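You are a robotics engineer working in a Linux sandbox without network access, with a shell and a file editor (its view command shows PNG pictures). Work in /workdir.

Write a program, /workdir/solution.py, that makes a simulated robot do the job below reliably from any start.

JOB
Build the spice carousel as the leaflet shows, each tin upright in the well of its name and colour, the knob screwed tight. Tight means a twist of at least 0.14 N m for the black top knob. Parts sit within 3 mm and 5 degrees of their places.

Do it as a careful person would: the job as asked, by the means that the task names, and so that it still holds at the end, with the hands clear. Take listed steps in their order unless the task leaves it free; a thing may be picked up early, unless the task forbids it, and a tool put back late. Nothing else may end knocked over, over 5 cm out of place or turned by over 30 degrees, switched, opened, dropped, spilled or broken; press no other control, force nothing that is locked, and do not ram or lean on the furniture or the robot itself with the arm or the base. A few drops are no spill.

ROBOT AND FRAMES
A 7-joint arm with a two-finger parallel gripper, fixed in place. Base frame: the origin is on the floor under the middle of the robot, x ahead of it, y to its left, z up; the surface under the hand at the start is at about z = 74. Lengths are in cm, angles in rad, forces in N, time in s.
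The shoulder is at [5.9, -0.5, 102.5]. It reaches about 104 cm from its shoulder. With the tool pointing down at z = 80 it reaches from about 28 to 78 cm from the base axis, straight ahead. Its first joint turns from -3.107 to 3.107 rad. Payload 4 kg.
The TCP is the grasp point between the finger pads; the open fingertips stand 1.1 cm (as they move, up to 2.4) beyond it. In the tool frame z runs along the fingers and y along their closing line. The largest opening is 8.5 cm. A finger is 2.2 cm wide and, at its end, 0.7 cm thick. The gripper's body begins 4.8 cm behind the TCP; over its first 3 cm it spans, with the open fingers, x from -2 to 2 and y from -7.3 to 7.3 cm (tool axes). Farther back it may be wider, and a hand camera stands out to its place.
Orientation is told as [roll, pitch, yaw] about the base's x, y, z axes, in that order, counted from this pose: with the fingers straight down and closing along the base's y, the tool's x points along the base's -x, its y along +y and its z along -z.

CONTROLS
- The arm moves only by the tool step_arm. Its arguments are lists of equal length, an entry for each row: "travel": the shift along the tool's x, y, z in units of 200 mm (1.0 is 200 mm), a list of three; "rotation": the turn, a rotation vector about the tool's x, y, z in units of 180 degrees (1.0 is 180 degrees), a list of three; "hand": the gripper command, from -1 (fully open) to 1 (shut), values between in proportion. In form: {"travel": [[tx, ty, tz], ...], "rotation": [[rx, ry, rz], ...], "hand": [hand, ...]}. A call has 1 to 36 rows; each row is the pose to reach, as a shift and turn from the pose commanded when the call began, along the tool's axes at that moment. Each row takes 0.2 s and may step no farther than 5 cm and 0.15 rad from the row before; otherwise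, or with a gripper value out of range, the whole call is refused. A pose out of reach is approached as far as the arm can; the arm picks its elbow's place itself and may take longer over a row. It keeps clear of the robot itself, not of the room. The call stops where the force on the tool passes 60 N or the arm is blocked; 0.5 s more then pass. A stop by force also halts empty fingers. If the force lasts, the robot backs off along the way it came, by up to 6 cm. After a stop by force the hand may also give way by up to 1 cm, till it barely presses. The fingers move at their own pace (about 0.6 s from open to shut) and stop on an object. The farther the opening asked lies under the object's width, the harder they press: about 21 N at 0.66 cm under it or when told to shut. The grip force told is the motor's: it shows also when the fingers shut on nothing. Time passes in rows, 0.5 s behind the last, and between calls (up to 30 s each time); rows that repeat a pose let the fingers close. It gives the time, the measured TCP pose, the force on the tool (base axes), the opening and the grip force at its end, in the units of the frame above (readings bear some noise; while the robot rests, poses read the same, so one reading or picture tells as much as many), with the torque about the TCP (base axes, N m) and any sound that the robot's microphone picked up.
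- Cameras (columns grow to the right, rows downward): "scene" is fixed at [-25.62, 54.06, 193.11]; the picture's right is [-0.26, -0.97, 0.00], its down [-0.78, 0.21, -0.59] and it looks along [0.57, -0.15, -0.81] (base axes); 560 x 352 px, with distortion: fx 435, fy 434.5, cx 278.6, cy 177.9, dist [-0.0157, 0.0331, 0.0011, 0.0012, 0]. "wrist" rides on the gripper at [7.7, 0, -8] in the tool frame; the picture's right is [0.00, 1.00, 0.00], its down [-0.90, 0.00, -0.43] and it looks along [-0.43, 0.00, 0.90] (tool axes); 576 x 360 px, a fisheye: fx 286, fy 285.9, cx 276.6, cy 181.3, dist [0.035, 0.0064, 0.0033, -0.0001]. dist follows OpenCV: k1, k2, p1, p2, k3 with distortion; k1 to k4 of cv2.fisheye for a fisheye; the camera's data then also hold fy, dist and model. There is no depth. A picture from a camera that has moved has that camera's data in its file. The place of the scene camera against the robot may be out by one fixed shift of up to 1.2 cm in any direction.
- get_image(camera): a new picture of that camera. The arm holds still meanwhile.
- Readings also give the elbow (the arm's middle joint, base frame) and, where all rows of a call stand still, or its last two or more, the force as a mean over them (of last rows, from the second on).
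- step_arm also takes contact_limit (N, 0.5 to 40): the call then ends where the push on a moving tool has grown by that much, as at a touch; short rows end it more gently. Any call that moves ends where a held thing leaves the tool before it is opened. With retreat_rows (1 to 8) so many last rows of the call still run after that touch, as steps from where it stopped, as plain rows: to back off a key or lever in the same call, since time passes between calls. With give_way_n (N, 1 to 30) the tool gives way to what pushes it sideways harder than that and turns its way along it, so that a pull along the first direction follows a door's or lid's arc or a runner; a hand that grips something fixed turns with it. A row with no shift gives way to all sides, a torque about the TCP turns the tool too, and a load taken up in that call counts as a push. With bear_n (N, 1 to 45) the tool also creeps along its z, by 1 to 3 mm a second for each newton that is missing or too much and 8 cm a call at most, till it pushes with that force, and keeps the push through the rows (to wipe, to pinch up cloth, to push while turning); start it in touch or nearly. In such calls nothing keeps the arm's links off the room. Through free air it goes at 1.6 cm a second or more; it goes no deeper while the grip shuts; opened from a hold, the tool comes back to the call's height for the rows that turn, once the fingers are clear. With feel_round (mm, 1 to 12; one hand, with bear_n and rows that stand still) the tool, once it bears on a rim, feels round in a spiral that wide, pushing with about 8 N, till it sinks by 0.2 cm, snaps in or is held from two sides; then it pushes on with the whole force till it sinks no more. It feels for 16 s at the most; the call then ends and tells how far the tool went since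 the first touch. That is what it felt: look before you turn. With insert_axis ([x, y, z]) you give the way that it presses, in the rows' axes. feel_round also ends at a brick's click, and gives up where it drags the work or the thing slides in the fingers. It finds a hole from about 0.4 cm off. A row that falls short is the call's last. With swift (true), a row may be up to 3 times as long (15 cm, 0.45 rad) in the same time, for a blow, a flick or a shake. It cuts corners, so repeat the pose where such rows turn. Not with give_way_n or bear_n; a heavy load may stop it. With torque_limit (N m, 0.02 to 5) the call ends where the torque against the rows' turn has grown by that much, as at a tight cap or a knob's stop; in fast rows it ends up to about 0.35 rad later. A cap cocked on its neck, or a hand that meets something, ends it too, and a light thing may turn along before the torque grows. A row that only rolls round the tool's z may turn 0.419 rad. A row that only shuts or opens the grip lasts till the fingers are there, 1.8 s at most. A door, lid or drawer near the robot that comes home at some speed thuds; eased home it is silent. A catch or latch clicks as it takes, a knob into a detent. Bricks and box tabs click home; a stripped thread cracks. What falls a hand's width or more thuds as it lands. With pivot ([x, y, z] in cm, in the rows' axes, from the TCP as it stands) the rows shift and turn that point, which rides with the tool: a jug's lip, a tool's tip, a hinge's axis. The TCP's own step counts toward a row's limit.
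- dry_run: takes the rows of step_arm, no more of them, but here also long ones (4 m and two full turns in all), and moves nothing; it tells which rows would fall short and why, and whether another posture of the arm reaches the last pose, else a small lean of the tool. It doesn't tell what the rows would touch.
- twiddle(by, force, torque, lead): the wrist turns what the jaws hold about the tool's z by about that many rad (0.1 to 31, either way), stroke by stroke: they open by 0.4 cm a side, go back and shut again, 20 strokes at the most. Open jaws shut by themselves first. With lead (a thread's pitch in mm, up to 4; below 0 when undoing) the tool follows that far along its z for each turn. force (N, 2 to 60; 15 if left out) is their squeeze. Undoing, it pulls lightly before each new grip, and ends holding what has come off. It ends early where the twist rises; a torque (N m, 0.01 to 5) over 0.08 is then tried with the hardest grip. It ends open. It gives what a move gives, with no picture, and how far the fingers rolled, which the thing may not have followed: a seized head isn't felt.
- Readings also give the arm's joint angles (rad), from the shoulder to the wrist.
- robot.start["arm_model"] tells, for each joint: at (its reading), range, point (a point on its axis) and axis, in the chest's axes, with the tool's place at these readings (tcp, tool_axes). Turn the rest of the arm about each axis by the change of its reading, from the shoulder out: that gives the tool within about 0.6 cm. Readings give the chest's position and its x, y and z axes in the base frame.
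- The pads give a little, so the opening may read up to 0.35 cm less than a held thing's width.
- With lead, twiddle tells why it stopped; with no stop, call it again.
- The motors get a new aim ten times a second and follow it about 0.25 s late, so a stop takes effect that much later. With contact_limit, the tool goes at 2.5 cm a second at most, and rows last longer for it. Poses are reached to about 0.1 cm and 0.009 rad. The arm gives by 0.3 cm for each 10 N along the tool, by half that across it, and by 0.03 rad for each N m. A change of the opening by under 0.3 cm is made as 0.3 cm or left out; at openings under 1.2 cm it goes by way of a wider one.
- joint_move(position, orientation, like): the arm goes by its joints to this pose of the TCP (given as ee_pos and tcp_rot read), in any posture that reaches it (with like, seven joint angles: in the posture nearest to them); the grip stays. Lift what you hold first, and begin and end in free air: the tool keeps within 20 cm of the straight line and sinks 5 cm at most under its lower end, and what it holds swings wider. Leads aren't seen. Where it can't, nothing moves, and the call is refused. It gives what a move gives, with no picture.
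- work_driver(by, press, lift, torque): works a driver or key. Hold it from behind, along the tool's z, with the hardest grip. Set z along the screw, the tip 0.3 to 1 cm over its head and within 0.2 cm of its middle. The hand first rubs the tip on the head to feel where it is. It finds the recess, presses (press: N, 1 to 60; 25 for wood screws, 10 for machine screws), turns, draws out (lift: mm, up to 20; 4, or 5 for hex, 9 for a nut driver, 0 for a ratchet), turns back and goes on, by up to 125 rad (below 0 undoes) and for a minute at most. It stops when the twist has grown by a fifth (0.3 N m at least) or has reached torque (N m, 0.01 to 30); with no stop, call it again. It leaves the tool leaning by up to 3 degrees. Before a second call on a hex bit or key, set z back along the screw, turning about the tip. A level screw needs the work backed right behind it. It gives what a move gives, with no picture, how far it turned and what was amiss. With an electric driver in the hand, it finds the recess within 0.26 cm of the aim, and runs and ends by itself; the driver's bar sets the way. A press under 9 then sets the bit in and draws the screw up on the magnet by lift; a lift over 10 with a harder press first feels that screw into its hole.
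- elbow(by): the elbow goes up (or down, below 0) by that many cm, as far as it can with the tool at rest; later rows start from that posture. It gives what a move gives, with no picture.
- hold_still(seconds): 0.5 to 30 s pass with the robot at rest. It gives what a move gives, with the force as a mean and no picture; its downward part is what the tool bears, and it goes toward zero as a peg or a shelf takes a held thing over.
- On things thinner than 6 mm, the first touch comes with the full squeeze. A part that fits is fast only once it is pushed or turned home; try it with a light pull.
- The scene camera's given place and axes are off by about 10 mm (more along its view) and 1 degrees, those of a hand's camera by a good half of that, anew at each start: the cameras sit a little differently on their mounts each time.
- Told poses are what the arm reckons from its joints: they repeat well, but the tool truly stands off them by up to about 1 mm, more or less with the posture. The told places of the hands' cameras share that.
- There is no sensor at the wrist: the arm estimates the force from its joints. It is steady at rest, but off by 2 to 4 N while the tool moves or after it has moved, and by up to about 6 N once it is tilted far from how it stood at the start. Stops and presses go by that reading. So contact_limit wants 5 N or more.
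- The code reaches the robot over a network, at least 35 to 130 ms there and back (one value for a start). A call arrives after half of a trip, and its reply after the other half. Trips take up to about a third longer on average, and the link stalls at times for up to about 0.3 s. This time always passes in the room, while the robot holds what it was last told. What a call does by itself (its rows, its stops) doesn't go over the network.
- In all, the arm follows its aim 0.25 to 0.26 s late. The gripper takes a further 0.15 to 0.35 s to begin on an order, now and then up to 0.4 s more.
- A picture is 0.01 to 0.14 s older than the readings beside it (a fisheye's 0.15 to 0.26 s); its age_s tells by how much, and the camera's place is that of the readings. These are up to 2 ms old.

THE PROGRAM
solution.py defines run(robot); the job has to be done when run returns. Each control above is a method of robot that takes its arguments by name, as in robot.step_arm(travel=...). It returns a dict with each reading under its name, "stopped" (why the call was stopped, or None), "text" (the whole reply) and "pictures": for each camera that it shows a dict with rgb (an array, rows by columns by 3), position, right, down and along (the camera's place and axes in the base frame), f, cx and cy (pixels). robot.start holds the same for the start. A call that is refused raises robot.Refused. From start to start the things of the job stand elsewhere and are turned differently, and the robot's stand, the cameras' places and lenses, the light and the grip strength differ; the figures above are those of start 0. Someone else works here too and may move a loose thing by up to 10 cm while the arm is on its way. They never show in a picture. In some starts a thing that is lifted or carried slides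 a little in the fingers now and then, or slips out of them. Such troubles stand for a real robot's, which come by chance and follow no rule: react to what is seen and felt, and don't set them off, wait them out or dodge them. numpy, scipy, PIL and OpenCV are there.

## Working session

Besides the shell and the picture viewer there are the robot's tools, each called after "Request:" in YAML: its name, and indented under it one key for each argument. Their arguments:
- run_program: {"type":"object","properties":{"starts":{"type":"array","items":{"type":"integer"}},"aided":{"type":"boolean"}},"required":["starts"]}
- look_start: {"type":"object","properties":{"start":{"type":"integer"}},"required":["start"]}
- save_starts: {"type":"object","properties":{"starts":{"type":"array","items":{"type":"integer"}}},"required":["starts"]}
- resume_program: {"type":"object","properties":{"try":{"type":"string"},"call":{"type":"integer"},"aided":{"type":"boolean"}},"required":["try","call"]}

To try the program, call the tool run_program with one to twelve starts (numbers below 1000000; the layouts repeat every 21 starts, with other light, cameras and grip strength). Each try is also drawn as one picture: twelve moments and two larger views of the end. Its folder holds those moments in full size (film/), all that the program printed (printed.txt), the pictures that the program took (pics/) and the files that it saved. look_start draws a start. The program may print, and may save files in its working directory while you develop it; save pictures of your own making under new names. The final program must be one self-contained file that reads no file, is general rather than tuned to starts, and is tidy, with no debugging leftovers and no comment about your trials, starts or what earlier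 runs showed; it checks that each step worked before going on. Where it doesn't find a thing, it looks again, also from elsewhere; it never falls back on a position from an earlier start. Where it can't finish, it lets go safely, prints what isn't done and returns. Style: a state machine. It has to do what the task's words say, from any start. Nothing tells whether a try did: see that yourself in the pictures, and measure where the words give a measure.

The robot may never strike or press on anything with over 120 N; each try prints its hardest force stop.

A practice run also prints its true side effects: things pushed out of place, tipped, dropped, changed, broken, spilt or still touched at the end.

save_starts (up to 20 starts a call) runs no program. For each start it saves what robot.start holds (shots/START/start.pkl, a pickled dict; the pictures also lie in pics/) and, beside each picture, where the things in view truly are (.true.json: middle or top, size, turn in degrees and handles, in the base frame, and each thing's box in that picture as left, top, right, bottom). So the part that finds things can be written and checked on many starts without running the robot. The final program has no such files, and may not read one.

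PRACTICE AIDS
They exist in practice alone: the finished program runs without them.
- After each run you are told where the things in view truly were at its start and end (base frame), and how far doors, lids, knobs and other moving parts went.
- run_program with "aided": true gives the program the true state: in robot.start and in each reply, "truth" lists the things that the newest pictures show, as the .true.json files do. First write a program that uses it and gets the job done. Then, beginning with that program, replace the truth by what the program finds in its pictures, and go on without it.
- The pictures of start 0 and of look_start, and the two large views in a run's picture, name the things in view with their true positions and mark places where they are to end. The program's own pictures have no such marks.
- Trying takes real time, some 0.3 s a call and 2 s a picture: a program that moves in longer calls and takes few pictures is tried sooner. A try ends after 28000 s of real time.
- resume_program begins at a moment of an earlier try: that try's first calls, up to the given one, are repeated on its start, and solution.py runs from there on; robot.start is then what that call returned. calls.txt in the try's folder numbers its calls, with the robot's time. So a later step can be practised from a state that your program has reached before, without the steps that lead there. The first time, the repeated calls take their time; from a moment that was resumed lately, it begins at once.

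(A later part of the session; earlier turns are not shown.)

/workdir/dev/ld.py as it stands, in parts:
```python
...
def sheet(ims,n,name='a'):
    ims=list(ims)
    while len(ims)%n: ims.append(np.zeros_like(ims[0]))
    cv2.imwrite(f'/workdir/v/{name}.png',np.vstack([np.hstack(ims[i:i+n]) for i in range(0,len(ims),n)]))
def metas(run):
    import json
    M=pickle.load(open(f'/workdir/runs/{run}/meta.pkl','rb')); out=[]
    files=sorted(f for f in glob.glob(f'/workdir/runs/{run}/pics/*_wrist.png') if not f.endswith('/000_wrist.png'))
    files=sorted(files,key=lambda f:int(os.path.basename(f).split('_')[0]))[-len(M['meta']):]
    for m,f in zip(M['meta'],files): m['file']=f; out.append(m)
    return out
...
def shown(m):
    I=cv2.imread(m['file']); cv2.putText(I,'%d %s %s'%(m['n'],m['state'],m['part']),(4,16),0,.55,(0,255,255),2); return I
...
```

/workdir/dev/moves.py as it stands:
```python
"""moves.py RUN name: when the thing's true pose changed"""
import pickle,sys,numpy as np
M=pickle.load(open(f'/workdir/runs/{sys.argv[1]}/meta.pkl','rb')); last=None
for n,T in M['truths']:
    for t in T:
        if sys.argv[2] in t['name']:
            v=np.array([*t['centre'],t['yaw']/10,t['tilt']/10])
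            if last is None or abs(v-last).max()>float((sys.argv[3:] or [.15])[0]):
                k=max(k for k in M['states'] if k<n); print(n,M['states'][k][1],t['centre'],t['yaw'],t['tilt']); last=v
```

Request:
run_program:
  starts: [210,211,212,213,214,215,216,217,218,219,220,221]
  aided: true

```text
start 210: the program ran to its end; ended at 1160 s after 605 calls; force stops 0; side effects: none; picture: runs/030_start210/film.png
truly, at the start (base frame, cm): carousel foot middle [58.1, 34.0, 84.3], turned 145.0 degrees; chilli tin middle [96.8, 19.7, 76.7], turned -91.0 degrees; turmeric tin middle [33.6, 25.5, 76.7], turned 142.0 degrees; fennel tin middle [69.6, -5.5, 76.7], turned -53.0 degrees; nutmeg tin middle [25.6, 40.6, 76.7], turned 128.0 degrees; mace tin middle [15.8, 43.3, 76.7], turned -147.0 degrees; caraway tin middle [51.6, 15.0, 76.7], turned 19.0 degrees; pale wooden turntable middle [45.2, 53.6, 75.8], turned -47.0 degrees; white bearing ring middle [30.3, 58.0, 74.5], turned 40.0 degrees; sumac tin middle [17.9, 56.0, 76.7], turned -131.0 degrees; ginger tin middle [94.4, 1.1, 76.7], turned 32.0 degrees; cardamom tin middle [23.6, 50.9, 76.7], turned -140.0 degrees; garlic tin middle [87.7, 14.1, 76.7], turned -67.0 degrees; nigella tin middle [62.4, -0.4, 76.7], turned -138.0 degrees; mustard tin middle [33.2, 66.9, 76.7], turned 21.0 degrees; dark wooden turntable middle [72.9, 20.9, 75.8], turned -44.0 degrees
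truly, at the end (base frame, cm): carousel foot middle [58.1, 33.9, 84.3], turned 143.0 degrees; chilli tin middle [52.7, 32.1, 80.9], turned -107.0 degrees; turmeric tin middle [57.0, 28.3, 80.9], turned 141.0 degrees; fennel tin middle [62.5, 30.2, 80.8], turned 51.0 degrees; nutmeg tin middle [63.7, 35.9, 80.8], turned 38.0 degrees; pale wooden turntable middle [58.1, 34.0, 79.3], turned -71.0 degrees; sumac tin middle [54.6, 29.5, 91.2], turned 123.0 degrees; ginger tin middle [60.3, 28.6, 91.2], turned -180.0 degrees; cardamom tin middle [63.8, 33.2, 91.2], turned -148.0 degrees; garlic tin middle [61.6, 38.5, 91.2], turned -45.0 degrees; nigella tin middle [56.0, 39.3, 91.2], turned -62.0 degrees; mustard tin middle [52.4, 34.9, 91.2], turned -11.0 degrees; dark wooden turntable middle [58.1, 34.0, 89.7], turned -38.0 degrees; brass collar middle [58.1, 34.0, 92.5], turned -136.0 degrees; black top knob middle [58.1, 33.9, 95.3], turned -139.0 degrees
Trouble in reach: the nutmeg is not where it should be.
Done: the carousel is built.
Done in 1355 s, 605 calls, fitted 19

start 211: the program ran to its end; ended at 1442 s after 753 calls; force stops 0; side effects: none; picture: runs/030_start211/film.png
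truly, at the start (base frame, cm): carousel foot middle [42.4, -23.9, 84.3], turned -48.0 degrees; chilli tin middle [11.5, -37.5, 76.7], turned -71.0 degrees; turmeric tin middle [49.2, -5.8, 76.7], turned 167.0 degrees; fennel tin middle [18.8, -17.1, 76.7], turned -76.0 degrees; nutmeg tin middle [74.4, 2.0, 76.7], turned -122.0 degrees; mace tin middle [53.3, 11.0, 76.7], turned -117.0 degrees; caraway tin middle [7.2, -48.4, 76.7], turned -85.0 degrees; pale wooden turntable middle [60.9, -13.7, 75.8], turned -132.0 degrees; white bearing ring middle [44.4, 3.6, 74.5], turned 85.0 degrees; sumac tin middle [72.5, 20.1, 76.7], turned 154.0 degrees; ginger tin middle [21.4, -29.8, 76.7], turned -90.0 degrees; cardamom tin middle [59.5, 18.7, 76.7], turned 85.0 degrees; garlic tin middle [11.9, -62.4, 76.7], turned -164.0 degrees; nigella tin middle [3.3, -40.1, 76.7], turned 79.0 degrees; mustard tin middle [35.4, -3.6, 76.7], turned -131.0 degrees; dark wooden turntable middle [29.8, -41.3, 75.8], turned -138.0 degrees
truly, at the end (base frame, cm): carousel foot middle [41.8, -23.3, 84.3], turned -59.0 degrees; turmeric tin middle [38.1, -18.9, 80.8], turned 96.0 degrees; fennel tin middle [36.1, -24.4, 80.8], turned -172.0 degrees; nutmeg tin middle [39.8, -28.9, 80.8], turned -139.0 degrees; pale wooden turntable middle [41.9, -23.3, 79.3], turned 160.0 degrees; sumac tin middle [37.2, -20.0, 91.2], turned 22.0 degrees; ginger tin middle [36.6, -25.7, 91.2], turned -43.0 degrees; cardamom tin middle [41.3, -29.1, 91.2], turned -61.0 degrees; garlic tin middle [46.6, -26.6, 91.2], turned -146.0 degrees; nigella tin middle [47.1, -20.8, 91.2], turned 158.0 degrees; mustard tin middle [42.5, -17.5, 91.2], turned 130.0 degrees; dark wooden turntable middle [41.9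, -23.3, 89.7], turned -125.0 degrees; brass collar middle [41.9, -23.3, 92.5], turned 35.0 degrees; black top knob middle [41.8, -23.3, 95.3], turned -40.0 degrees
Trouble in grasp: stopped in lifting: stopped in row 5: the held thing left the tool; the commanded pose is now the measured one.
Trouble in grasp: stopped in lifting: stopped in row 7: the held thing left the tool; the commanded pose is now the measured one.
Trouble in grasp: stopped in lifting: stopped in row 7: the held thing left the tool; the commanded pose is now the measured one.
Trouble in grasp: stopped in lifting: stopped in row 6: the held thing left the tool; the commanded pose is now the measured one.
Done: the carousel is built.
Done in 1588 s, 753 calls, fitted 19

start 212: the program ran to its end; ended at 1345 s after 723 calls; force stops 0; side effects: none; picture: runs/030_start212/film.png
truly, at the start (base frame, cm): carousel foot middle [54.5, 37.7, 84.3], turned -39.0 degrees; chilli tin middle [80.2, 12.6, 76.7], turned 8.0 degrees; turmeric tin middle [38.7, 24.4, 76.7], turned 12.0 degrees; fennel tin middle [88.5, 19.4, 76.7], turned 25.0 degrees; nutmeg tin middle [35.8, 34.9, 76.7], turned -135.0 degrees; mace tin middle [29.2, 63.2, 76.7], turned -148.0 degrees; caraway tin middle [51.8, 18.3, 76.7], turned -80.0 degrees; pale wooden turntable middle [41.7, 53.2, 75.8], turned -51.0 degrees; white bearing ring middle [27.8, 35.9, 74.5], turned 69.0 degrees; sumac tin middle [38.1, 71.0, 76.7], turned -97.0 degrees; ginger tin middle [73.3, -3.0, 76.7], turned -121.0 degrees; cardamom tin middle [23.2, 45.9, 76.7], turned -119.0 degrees; garlic tin middle [72.0, 7.2, 76.7], turned 4.0 degrees; nigella tin middle [88.9, 5.7, 76.7], turned -79.0 degrees; mustard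 tin middle [20.1, 60.5, 76.7], turned 104.0 degrees; dark wooden turntable middle [68.6, 23.3, 75.8], turned -45.0 degrees
truly, at the end (base frame, cm): carousel foot middle [54.4, 37.6, 84.3], turned -39.0 degrees; turmeric tin middle [50.4, 33.6, 80.9], turned -11.0 degrees; fennel tin middle [55.9, 32.2, 80.8], turned 82.0 degrees; nutmeg tin middle [60.0, 36.3, 80.8], turned -61.0 degrees; pale wooden turntable middle [54.4, 37.7, 79.3], turned -105.0 degrees; sumac tin middle [51.1, 33.0, 91.2], turned -41.0 degrees; ginger tin middle [56.9, 32.5, 91.2], turned -47.0 degrees; cardamom tin middle [60.2, 37.2, 91.2], turned 135.0 degrees; garlic tin middle [57.7, 42.4, 91.2], turned 25.0 degrees; nigella tin middle [52.0, 42.9, 91.2], turned -34.0 degrees; mustard tin middle [48.8, 38.2, 91.2], turned 62.0 degrees; dark wooden turntable middle [54.5, 37.7, 89.7], turned -35.0 degrees; brass collar middle [54.5, 37.7, 92.5], turned -118.0 degrees; black top knob middle [54.4, 37.6, 95.3], turned -149.0 degrees
Trouble in reach: the mace is not where it should be.
Trouble in carry: stopped on the way: the held thing left the tool; the commanded pose is now the measured one.
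Trouble in grasp: stopped in lifting: stopped in row 7: the held thing left the tool; the commanded pose is now the measured one.
Trouble in grasp: stopped in lifting: stopped in row 7: the held thing left the tool; the commanded pose is now the measured one.
Done: the carousel is built.
Done in 1552 s, 722 calls, fitted 19

start 213: the program ran to its end; ended at 1020 s after 503 calls; force stops 0; side effects: none; picture: runs/030_start213/film.png
truly, at the start (base frame, cm): carousel foot middle [43.3, 19.8, 84.3], turned -40.0 degrees; chilli tin middle [70.8, -14.9, 76.7], turned 134.0 degrees; turmeric tin middle [5.0, 53.5, 76.7], turned -123.0 degrees; fennel tin middle [67.4, -9.2, 76.7], turned -180.0 degrees; nutmeg tin middle [17.1, 39.0, 76.7], turned -145.0 degrees; mace tin middle [21.6, 57.3, 76.7], turned -118.0 degrees; caraway tin middle [55.8, 7.5, 76.7], turned -32.0 degrees; pale wooden turntable middle [35.6, 44.9, 75.8], turned -43.0 degrees; white bearing ring middle [45.3, 60.0, 74.5], turned 113.0 degrees; sumac tin middle [16.1, 30.4, 76.7], turned -38.0 degrees; ginger tin middle [57.3, -0.3, 76.7], turned -129.0 degrees; cardamom tin middle [31.3, 31.0, 76.7], turned 38.0 degrees; garlic tin middle [82.4, 11.2, 76.7], turned -65.0 degrees; nigella tin middle [54.7, -9.7, 76.7], turned -35.0 degrees; mustard tin middle [15.8, 50.0, 76.7], turned -15.0 degrees; dark wooden turntable middle [67.7, 17.2, 75.8], turned -45.0 degrees
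truly, at the end (base frame, cm): carousel foot middle [43.3, 19.8, 84.3], turned -40.0 degrees; turmeric tin middle [39.3, 15.6, 80.9], turned 163.0 degrees; fennel tin middle [44.9, 14.1, 80.9], turned -88.0 degrees; nutmeg tin middle [49.0, 18.3, 80.8], turned 90.0 degrees; pale wooden turntable middle [43.3, 19.8, 79.3], turned -104.0 degrees; sumac tin middle [39.7, 15.4, 91.2], turned -134.0 degrees; ginger tin middle [45.3, 14.5, 91.2], turned -107.0 degrees; cardamom tin middle [48.9, 18.9, 91.2], turned -98.0 degrees; garlic tin middle [46.9, 24.3, 91.2], turned -43.0 degrees; nigella tin middle [41.1, 25.2, 91.2], turned 47.0 degrees; mustard tin middle [37.6, 20.7, 91.2], turned -62.0 degrees; dark wooden turntable middle [43.3, 19.8, 89.7], turned -39.0 degrees; brass collar middle [43.3, 19.8, 92.5], turned -106.0 degrees; black top knob middle [43.3, 19.8, 95.3], turned 85.0 degrees
Done: the carousel is built.
Done in 1211 s, 503 calls, fitted 19

start 214: the program ran to its end; ended at 1124 s after 604 calls; force stops 0; side effects: none; picture: runs/030_start214/film.png
truly, at the start (base frame, cm): carousel foot middle [58.2, 33.3, 84.3], turned 48.0 degrees; chilli tin middle [85.8, -9.0, 76.7], turned -18.0 degrees; turmeric tin middle [27.7, 55.8, 76.7], turned -92.0 degrees; fennel tin middle [76.8, -8.0, 76.7], turned -151.0 degrees; nutmeg tin middle [20.9, 59.7, 76.7], turned -159.0 degrees; mace tin middle [19.7, 40.6, 76.7], turned -164.0 degrees; caraway tin middle [74.6, -16.0, 76.7], turned -94.0 degrees; pale wooden turntable middle [43.8, 48.1, 75.8], turned -45.0 degrees; white bearing ring middle [44.4, 28.3, 74.5], turned 92.0 degrees; sumac tin middle [30.3, 37.1, 76.7], turned -115.0 degrees; ginger tin middle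 [71.1, -2.3, 76.7], turned -142.0 degrees; cardamom tin middle [22.5, 47.5, 76.7], turned -154.0 degrees; garlic tin middle [62.9, -7.5, 76.7], turned 66.0 degrees; nigella tin middle [81.0, 8.1, 76.7], turned -39.0 degrees; mustard tin middle [9.9, 58.2, 76.7], turned 164.0 degrees; dark wooden turntable middle [72.1, 19.8, 75.8], turned -45.0 degrees
truly, at the end (base frame, cm): carousel foot middle [58.2, 33.3, 84.3], turned 48.0 degrees; turmeric tin middle [54.4, 29.0, 80.8], turned -149.0 degrees; fennel tin middle [60.0, 27.7, 80.8], turned -85.0 degrees; nutmeg tin middle [64.0, 32.1, 80.8], turned 81.0 degrees; mace tin middle [62.2, 37.7, 80.8], turned 141.0 degrees; pale wooden turntable middle [58.3, 33.3, 79.3], turned -102.0 degrees; sumac tin middle [54.9, 28.7, 91.2], turned 162.0 degrees; ginger tin middle [60.6, 28.0, 91.2], turned -67.0 degrees; cardamom tin middle [64.0, 32.6, 91.2], turned 95.0 degrees; garlic tin middle [61.8, 37.9, 91.2], turned 89.0 degrees; nigella tin middle [56.0, 38.6, 91.2], turned -13.0 degrees; mustard tin middle [52.6, 34.0, 91.2], turned 57.0 degrees; dark wooden turntable middle [58.3, 33.3, 89.7], turned -37.0 degrees; brass collar middle [58.3, 33.3, 92.5], turned -100.0 degrees; black top knob middle [58.2, 33.3, 95.3], turned 63.0 degrees
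Trouble in grasp: stopped in lifting: stopped in row 6: the held thing left the tool; the commanded pose is now the measured one.
Trouble in confirm: the nigella is not where it should be.
Done: the carousel is built.
Done in 1273 s, 603 calls, fitted 19

start 215: the program ran to its end; ended at 1154 s after 612 calls; force stops 0; side effects: none; picture: runs/030_start215/film.png
truly, at the start (base frame, cm): carousel foot middle [49.7, 19.8, 84.3], turned 136.0 degrees; chilli tin middle [75.9, -5.2, 76.7], turned 172.0 degrees; turmeric tin middle [39.9, 8.4, 76.7], turned 130.0 degrees; fennel tin middle [84.7, -2.9, 76.7], turned -138.0 degrees; nutmeg tin middle [26.6, 62.2, 76.7], turned 2.0 degrees; mace tin middle [37.1, 58.3, 76.7], turned -80.0 degrees; caraway tin middle [44.1, 3.1, 76.7], turned 95.0 degrees; pale wooden turntable middle [40.1, 37.3, 75.8], turned -44.0 degrees; white bearing ring middle [17.6, 34.8, 74.5], turned -177.0 degrees; sumac tin middle [7.2, 43.5, 76.7], turned 139.0 degrees; ginger tin middle [78.4, -16.1, 76.7], turned 119.0 degrees; cardamom tin middle [27.4, 50.2, 76.7], turned 1.0 degrees; garlic tin middle [65.9, -15.3, 76.7], turned -154.0 degrees; nigella tin middle [94.6, 1.7, 76.7], turned -54.0 degrees; mustard tin middle [19.6, 56.7, 76.7], turned -157.0 degrees; dark wooden turntable middle [67.5, 10.0, 75.8], turned -47.0 degrees
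truly, at the end (base frame, cm): carousel foot middle [49.7, 19.7, 84.3], turned 136.0 degrees; chilli tin middle [45.0, 16.4, 80.8], turned 152.0 degrees; turmeric tin middle [50.2, 13.9, 80.8], turned 175.0 degrees; fennel tin middle [55.0, 17.3, 80.8], turned -33.0 degrees; pale wooden turntable middle [49.7, 19.8, 79.3], turned -54.0 degrees; sumac tin middle [45.5, 15.7, 91.2], turned 19.0 degrees; ginger tin middle [51.0, 14.2, 91.2], turned 149.0 degrees; cardamom tin middle [55.2, 18.1, 91.2], turned -119.0 degrees; garlic tin middle [53.7, 23.7, 91.2], turned -132.0 degrees; nigella tin middle [48.2, 25.3, 91.2], turned 81.0 degrees; mustard tin middle [44.0, 21.4, 91.2], turned 146.0 degrees; dark wooden turntable middle [49.7, 19.7, 89.7], turned -46.0 degrees; brass collar middle [49.7, 19.7, 92.5], turned -26.0 degrees; black top knob middle [49.7, 19.7, 95.3], turned 53.0 degrees
Trouble in grasp: stopped in lifting: stopped in row 6: the held thing left the tool; the commanded pose is now the measured one.
Trouble in reach: the mace is not where it should be.
Done: the carousel is built.
Done in 1338 s, 612 calls, fitted 19

start 216: the program ran to its end; ended at 1169 s after 602 calls; force stops 0; side effects: none; picture: runs/030_start216/film.png
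truly, at the start (base frame, cm): carousel foot middle [50.8, 29.0, 84.3], turned -44.0 degrees; chilli tin middle [76.2, -0.4, 76.7], turned 55.0 degrees; turmeric tin middle [34.8, 68.0, 76.7], turned -146.0 degrees; fennel tin middle [58.7, 0.0, 76.7], turned 69.0 degrees; nutmeg tin middle [22.3, 55.9, 76.7], turned -73.0 degrees; mace tin middle [19.7, 48.1, 76.7], turned -46.0 degrees; caraway tin middle [52.6, 9.9, 76.7], turned -26.0 degrees; pale wooden turntable middle [42.5, 49.0, 75.8], turned -43.0 degrees; white bearing ring middle [36.1, 21.2, 74.5], turned -103.0 degrees; sumac tin middle [30.6, 61.2, 76.7], turned 175.0 degrees; ginger tin middle [95.8, 15.6, 76.7], turned -64.0 degrees; cardamom tin middle [27.7, 40.9, 76.7], turned -144.0 degrees; garlic tin middle [69.8, -8.5, 76.7], turned 45.0 degrees; nigella tin middle [81.2, 12.7, 76.7], turned 79.0 degrees; mustard tin middle [20.9, 33.5, 76.7], turned -14.0 degrees; dark wooden turntable middle [66.8, 18.5, 75.8], turned -44.0 degrees
truly, at the end (base frame, cm): carousel foot middle [54.2, 35.2, 84.3], turned -45.0 degrees; turmeric tin middle [50.4, 31.0, 80.8], turned 156.0 degrees; fennel tin middle [56.1, 29.8, 80.8], turned 143.0 degrees; nutmeg tin middle [60.0, 34.1, 80.6], turned -10.0 degrees; mace tin middle [58.1, 39.7, 80.3], turned -110.0 degrees; pale wooden turntable middle [54.2, 35.2, 79.0], turned -102.0 degrees; sumac tin middle [51.2, 30.3, 91.1], turned 86.0 degrees; ginger tin middle [57.0, 30.2, 91.1], turned 42.0 degrees; cardamom tin middle [60.1, 35.1, 91.0], turned 118.0 degrees; garlic tin middle [57.2, 40.1, 90.9], turned 75.0 degrees; nigella tin middle [51.4, 40.4, 90.9], turned 109.0 degrees; mustard tin middle [48.4, 35.5, 91.0], turned -46.0 degrees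; dark wooden turntable middle [54.2, 35.2, 89.5], turned -32.0 degrees; white bearing ring middle [50.9, 28.9, 77.0], turned -96.0 degrees; brass collar middle [54.2, 35.2, 92.3], turned 33.0 degrees; black top knob middle [54.2, 35.2, 95.3], turned -57.0 degrees
Trouble in thread: the pale did not come to rest on its seat.
Trouble in carry: the pale sits askew in the fingers.
Done: the carousel is built.
Done in 1352 s, 600 calls, fitted 19

start 217: the program ran to its end; ended at 1053 s after 520 calls; force stops 0; side effects: none; picture: runs/030_start217/film.png
truly, at the start (base frame, cm): carousel foot middle [53.4, 22.3, 84.3], turned -45.0 degrees; chilli tin middle [43.3, -0.1, 76.7], turned 110.0 degrees; turmeric tin middle [29.8, 18.8, 76.7], turned -144.0 degrees; fennel tin middle [68.7, -16.7, 76.7], turned 152.0 degrees; nutmeg tin middle [11.9, 46.8, 76.7], turned -171.0 degrees; mace tin middle [24.8, 24.2, 76.7], turned 22.0 degrees; caraway tin middle [50.9, -4.3, 76.7], turned -154.0 degrees; pale wooden turntable middle [39.2, 37.5, 75.8], turned -124.0 degrees; white bearing ring middle [18.5, 27.9, 74.5], turned -122.0 degrees; sumac tin middle [19.8, 42.6, 76.7], turned -133.0 degrees; ginger tin middle [80.4, -11.0, 76.7], turned 121.0 degrees; cardamom tin middle [38.9, 58.4, 76.7], turned 37.0 degrees; garlic tin middle [75.6, -26.4, 76.7], turned -159.0 degrees; nigella tin middle [57.1, -1.3, 76.7], turned 146.0 degrees; mustard tin middle [19.7, 53.4, 76.7], turned -75.0 degrees; dark wooden turntable middle [71.3, 9.3, 75.8], turned 115.0 degrees
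truly, at the end (base frame, cm): carousel foot middle [53.3, 22.2, 84.3], turned -45.0 degrees; chilli tin middle [50.8, 27.4, 80.8], turned 109.0 degrees; turmeric tin middle [47.6, 22.6, 80.8], turned 146.0 degrees; fennel tin middle [50.2, 17.4, 80.9], turned -173.0 degrees; nutmeg tin middle [56.0, 16.9, 80.8], turned -173.0 degrees; caraway tin middle [56.6, 27.0, 80.8], turned -125.0 degrees; pale wooden turntable middle [53.4, 22.2, 79.3], turned -154.0 degrees; sumac tin middle [57.0, 26.7, 91.2], turned 130.0 degrees; ginger tin middle [51.3, 27.5, 91.2], turned 158.0 degrees; cardamom tin middle [47.7, 23.1, 91.2], turned -69.0 degrees; garlic tin middle [49.8, 17.7, 91.2], turned -122.0 degrees; nigella tin middle [55.4, 16.8, 91.2], turned 167.0 degrees; mustard tin middle [59.0, 21.3, 91.2], turned -129.0 degrees; dark wooden turntable middle [53.4, 22.2, 89.7], turned 141.0 degrees; long steel spacer middle [53.3, 22.2, 84.0], turned -113.0 degrees; brass collar middle [53.3, 22.2, 92.5], turned -89.0 degrees
Done: the carousel is built.
Done in 1234 s, 520 calls, fitted 19

start 218: the program ran to its end; ended at 1255 s after 681 calls; force stops 0; side effects: none; picture: runs/030_start218/film.png
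truly, at the start (base frame, cm): carousel foot middle [51.9, 35.1, 84.3], turned 130.0 degrees; chilli tin middle [81.7, 15.7, 76.7], turned -64.0 degrees; turmeric tin middle [2.5, 56.3, 76.7], turned 14.0 degrees; fennel tin middle [82.5, 1.4, 76.7], turned -150.0 degrees; nutmeg tin middle [26.4, 39.0, 76.7], turned -116.0 degrees; mace tin middle [24.0, 30.4, 76.7], turned 40.0 degrees; caraway tin middle [66.7, -14.6, 76.7], turned 96.0 degrees; pale wooden turntable middle [36.8, 48.1, 75.8], turned -45.0 degrees; white bearing ring middle [13.2, 46.6, 74.5], turned 101.0 degrees; sumac tin middle [20.7, 54.8, 76.7], turned 83.0 degrees; ginger tin middle [65.4, 0.4, 76.7], turned -179.0 degrees; cardamom tin middle [12.9, 70.2, 76.7], turned 166.0 degrees; garlic tin middle [76.1, -5.8, 76.7], turned 43.0 degrees; nigella tin middle [90.1, 24.0, 76.7], turned -26.0 degrees; mustard tin middle [35.3, 72.0, 76.7], turned 63.0 degrees; dark wooden turntable middle [65.0, 21.0, 75.8], turned -43.0 degrees
truly, at the end (base frame, cm): carousel foot middle [51.9, 35.0, 84.3], turned 130.0 degrees; chilli tin middle [47.5, 31.3, 80.9], turned 43.0 degrees; turmeric tin middle [53.0, 29.4, 80.9], turned -50.0 degrees; fennel tin middle [57.4, 33.1, 80.8], turned -33.0 degrees; pale wooden turntable middle [51.9, 35.1, 79.3], turned -50.0 degrees; sumac tin middle [48.8, 30.2, 91.2], turned -67.0 degrees; ginger tin middle [54.6, 30.0, 91.2], turned -150.0 degrees; cardamom tin middle [57.6, 34.8, 91.2], turned 53.0 degrees; garlic tin middle [55.0, 39.9, 91.2], turned 73.0 degrees; nigella tin middle [49.3, 40.2, 91.2], turned 93.0 degrees; mustard tin middle [46.2, 35.3, 91.2], turned 30.0 degrees; dark wooden turntable middle [51.9, 35.0, 89.7], turned -32.0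 degrees; brass collar middle [51.9, 35.1, 92.5], turned -100.0 degrees; black top knob middle [51.9, 35.0, 95.3], turned 150.0 degrees; carousel leaflet middle [71.4, 47.0, 87.3], turned -46.0 degrees
Trouble in grasp: stopped in lifting: stopped in row 5: the held thing left the tool; the commanded pose is now the measured one.
Trouble in grasp: stopped in lifting: stopped in row 5: the held thing left the tool; the commanded pose is now the measured one.
Trouble in grasp: stopped in lifting: stopped in row 5: the held thing left the tool; the commanded pose is now the measured one.
Done: the carousel is built.
Done in 1387 s, 681 calls, fitted 19

start 219: the program ran to its end; ended at 992 s after 505 calls; force stops 0; side effects: none; picture: runs/030_start219/film.png
truly, at the start (base frame, cm): carousel foot middle [55.2, 31.6, 84.3], turned 33.0 degrees; chilli tin middle [78.8, 7.5, 76.7], turned 70.0 degrees; turmeric tin middle [13.0, 64.9, 76.7], turned -69.0 degrees; fennel tin middle [83.2, 28.4, 76.7], turned -39.0 degrees; nutmeg tin middle [14.2, 42.4, 76.7], turned -174.0 degrees; mace tin middle [24.4, 53.5, 76.7], turned 5.0 degrees; caraway tin middle [73.1, -15.9, 76.7], turned 19.0 degrees; pale wooden turntable middle [40.0, 44.9, 75.8], turned -45.0 degrees; white bearing ring middle [36.4, 61.9, 74.5], turned -29.0 degrees; sumac tin middle [16.2, 57.1, 76.7], turned -34.0 degrees; ginger tin middle [74.7, -5.3, 76.7], turned -133.0 degrees; cardamom tin middle [30.1, 32.5, 76.7], turned -41.0 degrees; garlic tin middle [62.3, -1.3, 76.7], turned 164.0 degrees; nigella tin middle [82.4, -8.4, 76.7], turned -127.0 degrees; mustard tin middle [22.3, 34.9, 76.7], turned 141.0 degrees; dark wooden turntable middle [68.6, 16.3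, 75.8], turned -45.0 degrees
truly, at the end (base frame, cm): carousel foot middle [55.2, 31.4, 84.3], turned 33.0 degrees; chilli tin middle [49.8, 29.3, 80.8], turned 152.0 degrees; turmeric tin middle [54.4, 25.7, 80.8], turned -106.0 degrees; fennel tin middle [59.7, 27.8, 80.8], turned 28.0 degrees; caraway tin middle [50.7, 35.0, 80.9], turned 27.0 degrees; pale wooden turntable middle [55.2, 31.5, 79.3], turned -69.0 degrees; sumac tin middle [51.8, 26.8, 91.2], turned -139.0 degrees; ginger tin middle [57.4, 26.0, 91.2], turned -57.0 degrees; cardamom tin middle [61.0, 30.6, 91.2], turned -130.0 degrees; garlic tin middle [58.7, 35.9, 91.2], turned -173.0 degrees; nigella tin middle [53.1, 36.8, 91.2], turned -83.0 degrees; mustard tin middle [49.5, 32.3, 91.2], turned 109.0 degrees; dark wooden turntable middle [55.2, 31.4, 89.7], turned -38.0 degrees; long steel spacer middle [55.2, 31.4, 84.0], turned 139.0 degrees; brass collar middle [55.2, 31.4, 92.5], turned 126.0 degrees; black top knob middle [55.2, 31.4, 95.3], turned -97.0 degrees
Done: the carousel is built.
Done in 1126 s, 505 calls, fitted 19

start 220: the program ran to its end; ended at 998 s after 502 calls; force stops 0; side effects: none; picture: runs/030_start220/film.png
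truly, at the start (base frame, cm): carousel foot middle [55.8, 31.7, 84.3], turned -34.0 degrees; chilli tin middle [63.9, -2.5, 76.7], turned -48.0 degrees; turmeric tin middle [37.2, 70.1, 76.7], turned -167.0 degrees; fennel tin middle [92.6, 1.3, 76.7], turned 70.0 degrees; nutmeg tin middle [21.3, 63.7, 76.7], turned 132.0 degrees; mace tin middle [39.9, 57.2, 76.7], turned 147.0 degrees; caraway tin middle [80.5, 23.8, 76.7], turned -160.0 degrees; pale wooden turntable middle [33.5, 41.5, 75.8], turned -56.0 degrees; white bearing ring middle [36.1, 19.5, 74.5], turned 51.0 degrees; sumac tin middle [6.9, 47.6, 76.7], turned -50.0 degrees; ginger tin middle [65.2, -10.8, 76.7], turned 165.0 degrees; cardamom tin middle [21.6, 53.2, 76.7], turned 125.0 degrees; garlic tin middle [75.6, -14.3, 76.7], turned 15.0 degrees; nigella tin middle [84.7, 6.8, 76.7], turned -135.0 degrees; mustard tin middle [40.7, 25.6, 76.7], turned 46.0 degrees; dark wooden turntable middle [68.6, 16.3, 75.8], turned -45.0 degrees
truly, at the end (base frame, cm): carousel foot middle [55.8, 31.7, 84.3], turned -34.0 degrees; chilli tin middle [50.1, 31.0, 80.8], turned 19.0 degrees; turmeric tin middle [53.6, 26.3, 80.8], turned 147.0 degrees; fennel tin middle [59.4, 27.2, 80.9], turned 151.0 degrees; nutmeg tin middle [61.6, 32.5, 80.8], turned 27.0 degrees; pale wooden turntable middle [55.8, 31.7, 79.3], turned -82.0 degrees; sumac tin middle [52.1, 27.3, 91.2], turned -170.0 degrees; ginger tin middle [57.8, 26.3, 91.2], turned -114.0 degrees; cardamom tin middle [61.4, 30.7, 91.2], turned 5.0 degrees; garlic tin middle [59.5, 36.1, 91.2], turned 43.0 degrees; nigella tin middle [53.8, 37.1, 91.2], turned -109.0 degrees; mustard tin middle [50.0, 32.7, 91.2], turned -5.0 degrees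; dark wooden turntable middle [55.8, 31.7, 89.7], turned -40.0 degrees; brass collar middle [55.8, 31.7, 92.5], turned 10.0 degrees; black top knob middle [55.8, 31.7, 95.3], turned -114.0 degrees
Done: the carousel is built.
Done in 1171 s, 502 calls, fitted 19

start 221: the program ran to its end; ended at 1065 s after 571 calls; force stops 0; side effects: none; picture: runs/030_start221/film.png
truly, at the start (base frame, cm): carousel foot middle [56.2, 34.1, 84.3], turned -48.0 degrees; chilli tin middle [49.2, 22.9, 76.7], turned -144.0 degrees; turmeric tin middle [22.7, 54.1, 76.7], turned 40.0 degrees; fennel tin middle [59.3, 11.0, 76.7], turned 123.0 degrees; nutmeg tin middle [44.1, 72.2, 76.7], turned -129.0 degrees; mace tin middle [27.4, 58.8, 76.7], turned 22.0 degrees; caraway tin middle [97.4, 20.8, 76.7], turned 120.0 degrees; pale wooden turntable middle [41.7, 50.9, 75.8], turned -35.0 degrees; white bearing ring middle [32.4, 39.6, 74.5], turned -39.0 degrees; sumac tin middle [15.6, 62.5, 76.7], turned 121.0 degrees; ginger tin middle [62.2, 0.3, 76.7], turned 16.0 degrees; cardamom tin middle [40.9, 29.6, 76.7], turned -155.0 degrees; garlic tin middle [78.3, -15.7, 76.7], turned 31.0 degrees; nigella tin middle [52.2, 12.9, 76.7], turned -40.0 degrees; mustard tin middle [31.8, 65.7, 76.7], turned -95.0 degrees; dark wooden turntable middle [76.2, 17.9, 75.8], turned -21.0 degrees
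truly, at the end (base frame, cm): carousel foot middle [56.0, 34.1, 84.3], turned -55.0 degrees; chilli tin middle [50.3, 34.6, 80.9], turned -119.0 degrees; turmeric tin middle [52.7, 29.3, 80.8], turned -11.0 degrees; fennel tin middle [58.5, 28.8, 80.8], turned -168.0 degrees; mace tin middle [59.4, 38.9, 80.8], turned -28.0 degrees; caraway tin middle [53.6, 39.3, 80.9], turned 114.0 degrees; pale wooden turntable middle [56.1, 34.1, 79.3], turned -95.0 degrees; sumac tin middle [55.4, 28.2, 91.2], turned 41.0 degrees; ginger tin middle [60.7, 30.6, 91.2], turned 70.0 degrees; cardamom tin middle [61.3, 36.3, 91.2], turned 126.0 degrees; garlic tin middle [56.6, 39.7, 91.2], turned 85.0 degrees; nigella tin middle [51.4, 37.4, 91.2], turned -10.0 degrees; mustard tin middle [50.8, 31.7, 91.2], turned -132.0 degrees; dark wooden turntable middle [56.1, 34.0, 89.7], turned -6.0 degrees; long steel spacer middle [56.0, 34.1, 84.0], turned 62.0 degrees; brass collar middle [56.0, 34.0, 92.5], turned -50.0 degrees
Trouble in reach: the ginger is not where it should be.
Done: the carousel is built.
Done in 1225 s, 570 calls, fitted 19
```

```bash
cd /workdir && python3 dev/brief.py $(ls runs | grep ^030) | cut -c1-260; python3 dev/moves.py 030_start216 foot; python3 dev/moves.py 030_start211 foot; sed -n '/== reach after #40/,/== reach.*caraway/p' runs/030_start216/log.txt | cut -c1-200 | head -90
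```

```text
030_start210 ['Done in 1355 s, 605 calls, fitted 19'] ferries 3 ['caught 0.73 0.73', 'knob left 0.04']
   reach after #132 ('nutmeg', 0, '') 286s -> Trouble in reach: the nutmeg is not where it should be.
030_start211 ['Done in 1588 s, 753 calls, fitted 19'] ferries 2 ['caught 0.7 0.7', 'knob left 0.04']
   grasp after #137 ('nutmeg', 0, '') 275s -> Trouble in grasp: stopped in lifting: stopped in row 5: the held thing left the tool.
   grasp after #289 ('sleeve', 30, '') 496s -> Trouble in grasp: stopped in lifting: stopped in row 7: the held thing left the tool.
   grasp after #342 ('sleeve', 60, 'ferry') 569s -> Trouble in grasp: stopped in lifting: stopped in row 7: the held thing left the tool.
   grasp after #481 ('mustard', 0, '') 893s -> Trouble in grasp: stopped in lifting: stopped in row 6: the held thing left the tool.
030_start212 ['Done in 1552 s, 722 calls, fitted 19'] ferries 0 ['caught 0.76 0.74', 'knob left 0.04']
   reach after #115 ('mace', 0, '') 256s -> Trouble in reach: the mace is not where it should be.
   carry after #322 ('second ring', 30, '') 586s -> Trouble in carry: stopped on the way: the held thing left the tool.
   grasp after #438 ('nigella', 30, '') 810s -> Trouble in grasp: stopped in lifting: stopped in row 7: the held thing left the tool.
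   grasp after #580 ('sumac', 20, '') 1014s -> Trouble in grasp: stopped in lifting: stopped in row 7: the held thing left the tool.
   weak: #208 carousel 122/270; #266 hold chilli [ 0.01 -0.65 -0.  ] 43 49; #639 hold sumac [ 0.02 -0.52  0.  ] 31 50; #671 carousel 82/180; #680 carousel 80/185; #694 carousel 75/182
030_start213 ['Done in 1211 s, 503 calls, fitted 19'] ferries 0 ['caught 0.75 0.75', 'knob left 0.04']
   weak: #340 carousel 93/202; #452 hold collar [ 0.06 -0.5   0.  ] 36 75
030_start214 ['Done in 1273 s, 603 calls, fitted 19'] ferries 0 ['caught 0.68 0.68', 'knob left 0.04']
   grasp after #311 ('mustard', 0, '') 536s -> Trouble in grasp: stopped in lifting: stopped in row 6: the held thing left the tool.
   confirm after #401 ('nigella', 10, '') 667s -> Trouble in confirm: the nigella is not where it should be.
   weak: #177 carousel 123/268; #401 sight nigella 18/49; #561 carousel 86/186
030_start215 ['Done in 1338 s, 612 calls, fitted 19'] ferries 1 ['caught 0.68 0.69', 'knob left 0.04']
   grasp after #114 ('mace', 0, '') 237s -> Trouble in grasp: stopped in lifting: stopped in row 6: the held thing left the tool.
   reach after #162 ('mace', 0, '') 305s -> Trouble in reach: the mace is not where it should be.
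   weak: #162 sight mace 11/48; #338 hold sleeve [ 0.02 -0.42  0.  ] 37 74; #384 hold dark [ 0.03 -0.7  -0.13] 207 301; #406 hold mustard [ 0.07 -0.58  0.  ] 31 48
030_start216 ['Done in 1352 s, 600 calls, fitted 19'] ferries 2 ['caught 0.73 0.73', 'knob left 0.04']
   thread after #81 ('pale', 50, '') 205s -> Trouble in thread: the pale did not come to rest on its seat.
   carry after #86 ('pale', 50, '') 221s -> Trouble in carry: the pale sits askew in the fingers.
   weak: #86 hold pale [-0.09 -0.5   0.13] 41 230; #91 hold pale 47/227; #91 hold pale [-0.24 -0.97  0.27] 47 227; #220 carousel 133/308; #243 carousel 114/268; #251 carousel 81/238; #297 carousel 88/190
030_start217 ['Done in 1234 s, 520 calls, fitted 19'] ferries 1 ['caught 0.71 0.71', 'knob left 0.04']
030_start218 ['Done in 1387 s, 681 calls, fitted 19'] ferries 1 ['caught 0.71 0.71', 'knob left 0.05']
   grasp after #239 ('sleeve', 30, '') 447s -> Trouble in grasp: stopped in lifting: stopped in row 5: the held thing left the tool.
   grasp after #486 ('sumac', 0, '') 863s -> Trouble in grasp: stopped in lifting: stopped in row 5: the held thing left the tool.
   grasp after #539 ('sumac', 0, '') 934s -> Trouble in grasp: stopped in lifting: stopped in row 5: the held thing left the tool.
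030_start219 ['Done in 1126 s, 505 calls, fitted 19'] ferries 0 ['caught 0.76 0.67', 'knob left 0.03']
   weak: #341 sight nigella 23/52
030_start220 ['Done in 1171 s, 502 calls, fitted 19'] ferries 0 ['caught 0.69 0.69', 'knob left 0.04']
   weak: #244 hold sleeve [ 0.05 -0.45 -0.  ] 33 70; #343 sight nigella 23/51
030_start221 ['Done in 1225 s, 570 calls, fitted 19'] ferries 1 ['caught 0.7 0.7', 'knob left 0.04']
   reach after #408 ('ginger', 0, '') 676s -> Trouble in reach: the ginger is not where it should be.
   weak: #261 hold sleeve [0.05 0.79 0.  ] 42 74
1 find_foot [50.8, 29.0, 84.3] -44.0 0
42 reach [54.2, 35.2, 84.3] -45.0 0
1 find_foot [42.4, -23.9, 84.3] -48.0 0
448 thread [41.9, -23.4, 84.3] -47.0 0
738 tighten [41.9, -23.3, 84.3] -55.0 0
739 tighten [41.8, -23.3, 84.3] -59.0 0
== reach after #40 ('first ring', 55, '') 124s
   #42 joint_move  t97 [85.52  6.05 84.31] F [-4.1 -1.1 -1.4] gap 5.43 
   #45 picture
  sight first ring [0.02 0.14 0.  ] 78 82
== grasp after #45 ('first ring', 55, '') 153s
   #47 step_arm {'contact_limit': 7} t103 [85.48  6.29 76.32] F [-5.  -1.5 -1. ] gap 5.4 
   #49 picture
  sight first ring [ 0.01 -0.06  0.  ] 79 81
== carry after #51 ('first ring', 55, '') 159s
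   #52 joint_move  t111 [ 48.8   26.83 102.25] F [-0.1 -1.6 -1.4] gap 3.95 
   #53 joint_move  t112 [51.34 28.47 98.98] F [-2.  -3.1 -1.3] gap 3.95 
   #55 picture
  hold first ring [ 0.01  0.15 -0.  ] 49 80
  carousel [0. 0. 0.] 0 0
== thread after #56 ('first ring', 55, '') 165s
   #57 step_arm {'contact_limit': 6} t117 [51.29 28.45 95.09] F [ 0.  -2.7 -0.5] gap 3.95 
   #58 step_arm {'contact_limit': 9} t125 [51.34 28.45 78.84] F [-0.2 -3.6 -0.8] gap 3.95 stopped in row 30: TOUCH
  seated -0.02
== confirm after #60 ('first ring', 55, '') 175s
   #62 picture
  sight first ring [-0.08  0.05  0.  ] 87 87
  carousel [-0.06 -0.26  0.  ] 8 29
  off [-0.08  0.05  0.  ] [-0.03  0.05  0.  ]
== choose after #62  177s
== reach after #62 ('pale', 50, '') 178s
   #64 joint_move  t134 [ 51.18  28.19 109.32] F [ 0.  -3.1 -1.7] gap 3.91 
   #65 joint_move  t138 [55.55 38.43 98.4 ] F [-1.8 -0.9 -1.3] gap 3.91 
   #66 joint_move  t142 [ 42.72  49.33 110.95] F [-4.4 -2.  -3.6] gap 3.91 
   #67 joint_move  t144 [41.77 48.02 86.21] F [-3.9 -0.9 -0.7] gap 3.91 
   #70 picture
  sight pale [0.03 0.1  0.01] 139 185
== grasp after #70 ('pale', 50, '') 187s
   #72 step_arm {'contact_limit': 7} t151 [41.83 48.16 78.26] F [-5.5 -1.  -0.7] gap 3.91 
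   #74 picture
  sight pale [-0.02 -0.03 -0.01] 146 209
== carry after #76 ('pale', 50, '') 194s
   #77 joint_move  t156 [41.99 47.97 89.22] F [-3.9 -1.  -5.1] gap 2.56 
   #78 joint_move  t163 [ 49.73  29.   100.87] F [-5.   1.3 -3.5] gap 2.56 
   #80 picture
  hold pale [ 0.05 -0.03 -0.01] 169 234
  carousel [0. 0. 0.] 0 0
== thread after #81 ('pale', 50, '') 205s
   #82 step_arm {'contact_limit': 6} t168 [49.73 29.06 98.75] F [-4.7  0.9 -1.8] gap 2.56 stopped in row 9: TOUCH
   #83 step_arm {'bear_n': 8, 'feel_round': 5} t177 [49.04 29.18 93.24] F [-7.9  0.2 -0.7] gap 2.39 mean force: [-6.92, -0.09, 0.94] | the tool went since the first touch: [-0.71, 0.15, -5.4]
   #84 step_arm {'contact_limit': 9} t179 [48.81 29.17 92.3 ] F [-10.4  -1.2  -3.5] gap 2.39 stopped in row 4: TOUCH
  seated 10.65
Trouble in thread: the pale did not come to rest on its seat.
== recover after #84 ('pale', 50, '') 218s
== carry after #86 ('pale', 50, '') 221s
   #87 joint_move  t184 [ 49.78  29.04 100.86] F [-5.8  0.1 -2.8] gap 2.39 
   #89 picture
  hold pale [-0.09 -0.5   0.13] 41 230
Trouble in carry: the pale sits askew in the fingers.
== recover after #89 ('pale', 50, '') 226s
== carry after #91 ('pale', 50, 'ferry') 228s
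   #91 REFUSED joint_move it found no way there; nothing moved
   #92 joint_move  t192 [ 51.08  41.91 101.45] F [-6.6  0.4 -3.9] gap 2.39 
   #93 joint_move  t195 [41.84 48.11 92.24] F [-5.5 -0.4 -3.7] gap 2.39 
   #94 joint_move  t196 [41.81 48.18 86.28] F [-4.8 -1.1 -2.2] gap 2.39 
   #96 picture
  hold pale [-0.24 -0.97  0.27] 47 227
== set_down after #96 ('pale', 50, 'ferry') 239s
   #97 step_arm {'contact_limit': 6} t202 [41.87 48.18 78.19] F [-4.9 -0.3 -0.1] gap 2.39 stopped in row 10: TOUCH
  set -0.1
== choose after #99  245s
== survey after #99  245s
   #100 joint_move  t210 [ 39.96  41.55 103.88] F [-1.1  0.3 -0.9] gap 3.36 
   #102 picture
   #103 joint_move  t214 [ 64.07  12.87 103.86] F [-2.3  0.1 -0.2] gap 3.36 
   #105 picture
   #106 joint_move  t217 [ 80.52   1.17 103.59] F [-2.5  1.4 -0.2] gap 3.36 
   #108 picture
   #109 joint_move  t220 [ 64.69 -14.8  103.95] F [-1.5  0.1  0. ] gap 3.36 
   #111 picture
   #112 joint_move  t223 [ 48.06  -1.04 103.91] F [-1.4 -0.5  0.1] gap 3.36 
   #114 picture
   #115 joint_move  t226 [ 34.57  11.69 103.87] F [-1.5 -0.1  0.3] gap 3.36 
   #117 picture
   #118 joint_move  t229 [ 22.45  24.05 103.85] F [ 0.  -0.7  1. ] gap 3.36 
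   #120 picture
   #121 joint_move  t232 [ 10.82  40.7  103.88] F [-1.2 -0.8 -0.2] gap 3.36 
   #123 picture
   #124 joint_move  t236 [ 27.98  58.17 103.82] F [-2.  -1.  -0.5] gap 3.36 
   #126 picture
   #127 joint_move  t238 [ 38.22  39.35 103.87] F [-2.1  0.8  0.8] gap 3.36 
   #129 picture
  leaflet 0.8408837102319978 [72.82 29.98 -0.81]
   #130 joint_move  t241 [ 53.09  23.03 109.91] F [-2.3  0.9 -0.6] gap 3.36 
   #132 picture
   #133 joint_move  t244 [ 44.37  27.55 109.91] F [-1.8 -0.8  0. ] gap 3.36 
```

```bash
cd /workdir && python3 - <<'E'
exec(open('/workdir/dev/ld.py').read())
ims=[]
for run in ('030_start216','030_start213','030_start211'):
    ms=metas(run)
    for st,pt in (('carry','first ring'),('confirm','first ring'),('carry','pale')):
        ims.append(shown([m for m in ms if m['state']==st and m['part']==pt][0]))
sheet(ims,3)
E
grep -B8 -A6 "#448 " runs/030_start211/log.txt | cut -c1-250; for r in $(ls runs | grep -E '^0(28|30)'); do grep -E "^== (carry|confirm)|^  carousel" runs/$r/log.txt | awk '/^==/{s=$2" "$5$6} /^  carousel/{print s, $NF}' | grep -E "ring|pale|dark|sleeve|collar|knob" | sed "s/[(',]//g" | awk '{printf "%s:%s:%s ", substr($1,1,3),substr($2,1,4),$NF}'; echo; done
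```

```text
== carry after #441 ('second ring', 30, '') 766s
   #442 joint_move  t753 [ 19.75 -55.89  93.73] F [-1.5  2.6 -1.6] gap 3.89 
   #443 joint_move  t756 [ 42.18 -23.65  99.32] F [-3.4 -2.1  2.6] gap 3.89 
   #445 picture
  hold second ring [0.09 0.02 0.  ] 65 83
  carousel [ 0.04 -0.   -0.  ] 111 129
== thread after #446 ('second ring', 30, '') 782s
   #447 step_arm {'contact_limit': 6} t761 [ 42.32 -23.58  96.24] F [-1.5  0.5  3.3] gap 3.89 stopped in row 10: TOUCH
   #448 step_arm {'bear_n': 8, 'feel_round': 5} t783 [ 41.75 -22.97  89.58] F [-6.7  1.3  7.4] gap 3.89 mean force: [-2.9, 2.12, 7.79] | the tool went since the first touch: [-0.47, 0.61, 0.0]
  seated 0.08
== confirm after #450 ('second ring', 30, '') 843s
   #452 picture
  sight second ring [ 0.05 -0.05  0.  ] 74 90
  carousel [-0.42  0.44  0.  ] 97 173
  off [ 0.05 -0.05  0.  ] [-0.07  0.13  0.  ]
car:firs:0 con:firs:29 car:pale:0 car:slee:169 con:slee:171 car:seco:150 con:seco:161 car:dark:0 car:coll:183 con:coll:185 car:knob:173 con:knob:210 
car:firs:0 con:firs:30 car:pale:0 car:slee:158 con:slee:173 car:seco:134 con:seco:170 car:dark:0 car:coll:178 con:coll:196 car:knob:177 con:knob:209 
car:firs:0 con:firs:36 car:pale:0 car:slee:132 con:slee:165 car:seco:119 con:seco:173 car:dark:0 car:coll:172 con:coll:192 car:knob:172 con:knob:209 
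car:firs:0 con:firs:31 car:pale:0 car:slee:153 con:slee:182 car:seco:139 con:seco:179 car:dark:0 
car:firs:0 con:firs:31 car:pale:0 car:slee:160 con:slee:170 car:seco:135 con:seco:167 car:dark:0 car:coll:176 con:coll:194 car:knob:178 con:knob:206 
car:firs:0 con:firs:28 car:pale:0 car:slee:165 con:slee:170 car:seco:144 con:seco:163 car:dark:0 car:coll:180 con:coll:198 car:knob:182 con:knob:207 
car:firs:0 con:firs:28 car:pale:0 car:pale:0 car:slee:162 con:slee:158 car:seco:138 con:seco:160 car:dark:0 car:coll:194 con:coll:195 car:knob:185 con:knob:205 
car:firs:0 con:firs:30 car:pale:0 car:slee:162 con:slee:175 car:seco:129 con:seco:168 car:dark:0 car:coll:183 con:coll:190 car:knob:176 con:knob:215 
car:firs:0 con:firs:31 car:pale:0 car:slee:141 con:slee:173 car:seco:130 con:seco:165 car:dark:0 car:coll:193 con:coll:199 car:knob:183 con:knob:211 
car:firs:0 con:firs:30 car:pale:0 car:slee:152 con:slee:166 car:seco:129 con:seco:167 car:dark:0 car:coll:193 con:coll:199 car:knob:184 con:knob:223 
car:firs:0 con:firs:29 car:pale:0 car:slee:155 con:slee:163 car:seco:132 con:seco:148 car:dark:0 car:coll:178 con:coll:191 car:knob:174 con:knob:220 
car:firs:0 con:firs:26 car:pale:0 car:slee:165 con:slee:160 car:seco:141 con:seco:152 car:dark:0 car:coll:180 con:coll:192 car:knob:176 con:knob:203 
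car:firs:0 con:firs:26 car:pale:0 car:slee:162 con:slee:165 car:seco:137 con:seco:151 car:dark:0 car:coll:184 con:coll:194 car:knob:173 con:knob:208 
car:firs:0 con:firs:32 car:pale:0 car:slee:137 con:slee:176 car:seco:129 con:seco:173 car:dark:0 car:coll:192 con:coll:202 car:knob:182 con:knob:256 
car:firs:60 con:firs:59 car:pale:0 car:slee:155 con:slee:156 car:seco:135 con:seco:146 car:dark:0 car:coll:180 con:coll:185 car:knob:182 con:knob:200 
car:firs:0 con:firs:33 car:pale:0 car:slee:159 con:slee:165 car:seco:127 con:seco:154 car:dark:0 car:coll:155 con:coll:149 car:knob:169 con:knob:195 
car:firs:0 con:firs:31 car:pale:0 car:slee:147 con:slee:171 car:seco:131 con:seco:157 car:dark:0 car:coll:179 con:coll:186 car:knob:174 con:knob:211 
car:firs:0 con:firs:29 car:pale:0 car:slee:159 con:slee:161 car:seco:139 con:seco:155 car:dark:0 car:coll:177 con:coll:187 car:knob:169 con:knob:205 
car:firs:0 con:firs:29 car:pale:0 car:pale:0 car:slee:159 con:slee:159 car:seco:131 con:seco:162 car:dark:0 car:coll:181 con:coll:191 car:knob:174 con:knob:216 
car:firs:0 con:firs:29 car:pale:0 car:slee:174 con:slee:173 car:seco:149 con:seco:165 car:dark:0 car:coll:179 con:coll:195 car:knob:181 con:knob:207 
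car:firs:0 con:firs:25 car:pale:0 car:slee:162 con:slee:164 car:seco:136 con:seco:136 car:dark:0 car:coll:188 con:coll:181 car:knob:170 con:knob:198 
car:firs:0 con:firs:27 car:pale:0 car:slee:156 con:slee:153 car:seco:132 con:seco:152 car:dark:0 car:coll:177 con:coll:188 car:knob:165 con:knob:197 
car:firs:65 con:firs:63 car:pale:0 car:slee:161 con:slee:187 car:seco:146 con:seco:186 car:dark:0 car:coll:186 con:coll:192 car:knob:178 con:knob:218 
car:firs:0 con:firs:28 car:pale:0 car:slee:161 con:slee:161 car:seco:138 con:seco:143 car:dark:0 car:coll:193 con:coll:194 car:knob:181 con:knob:216 
```

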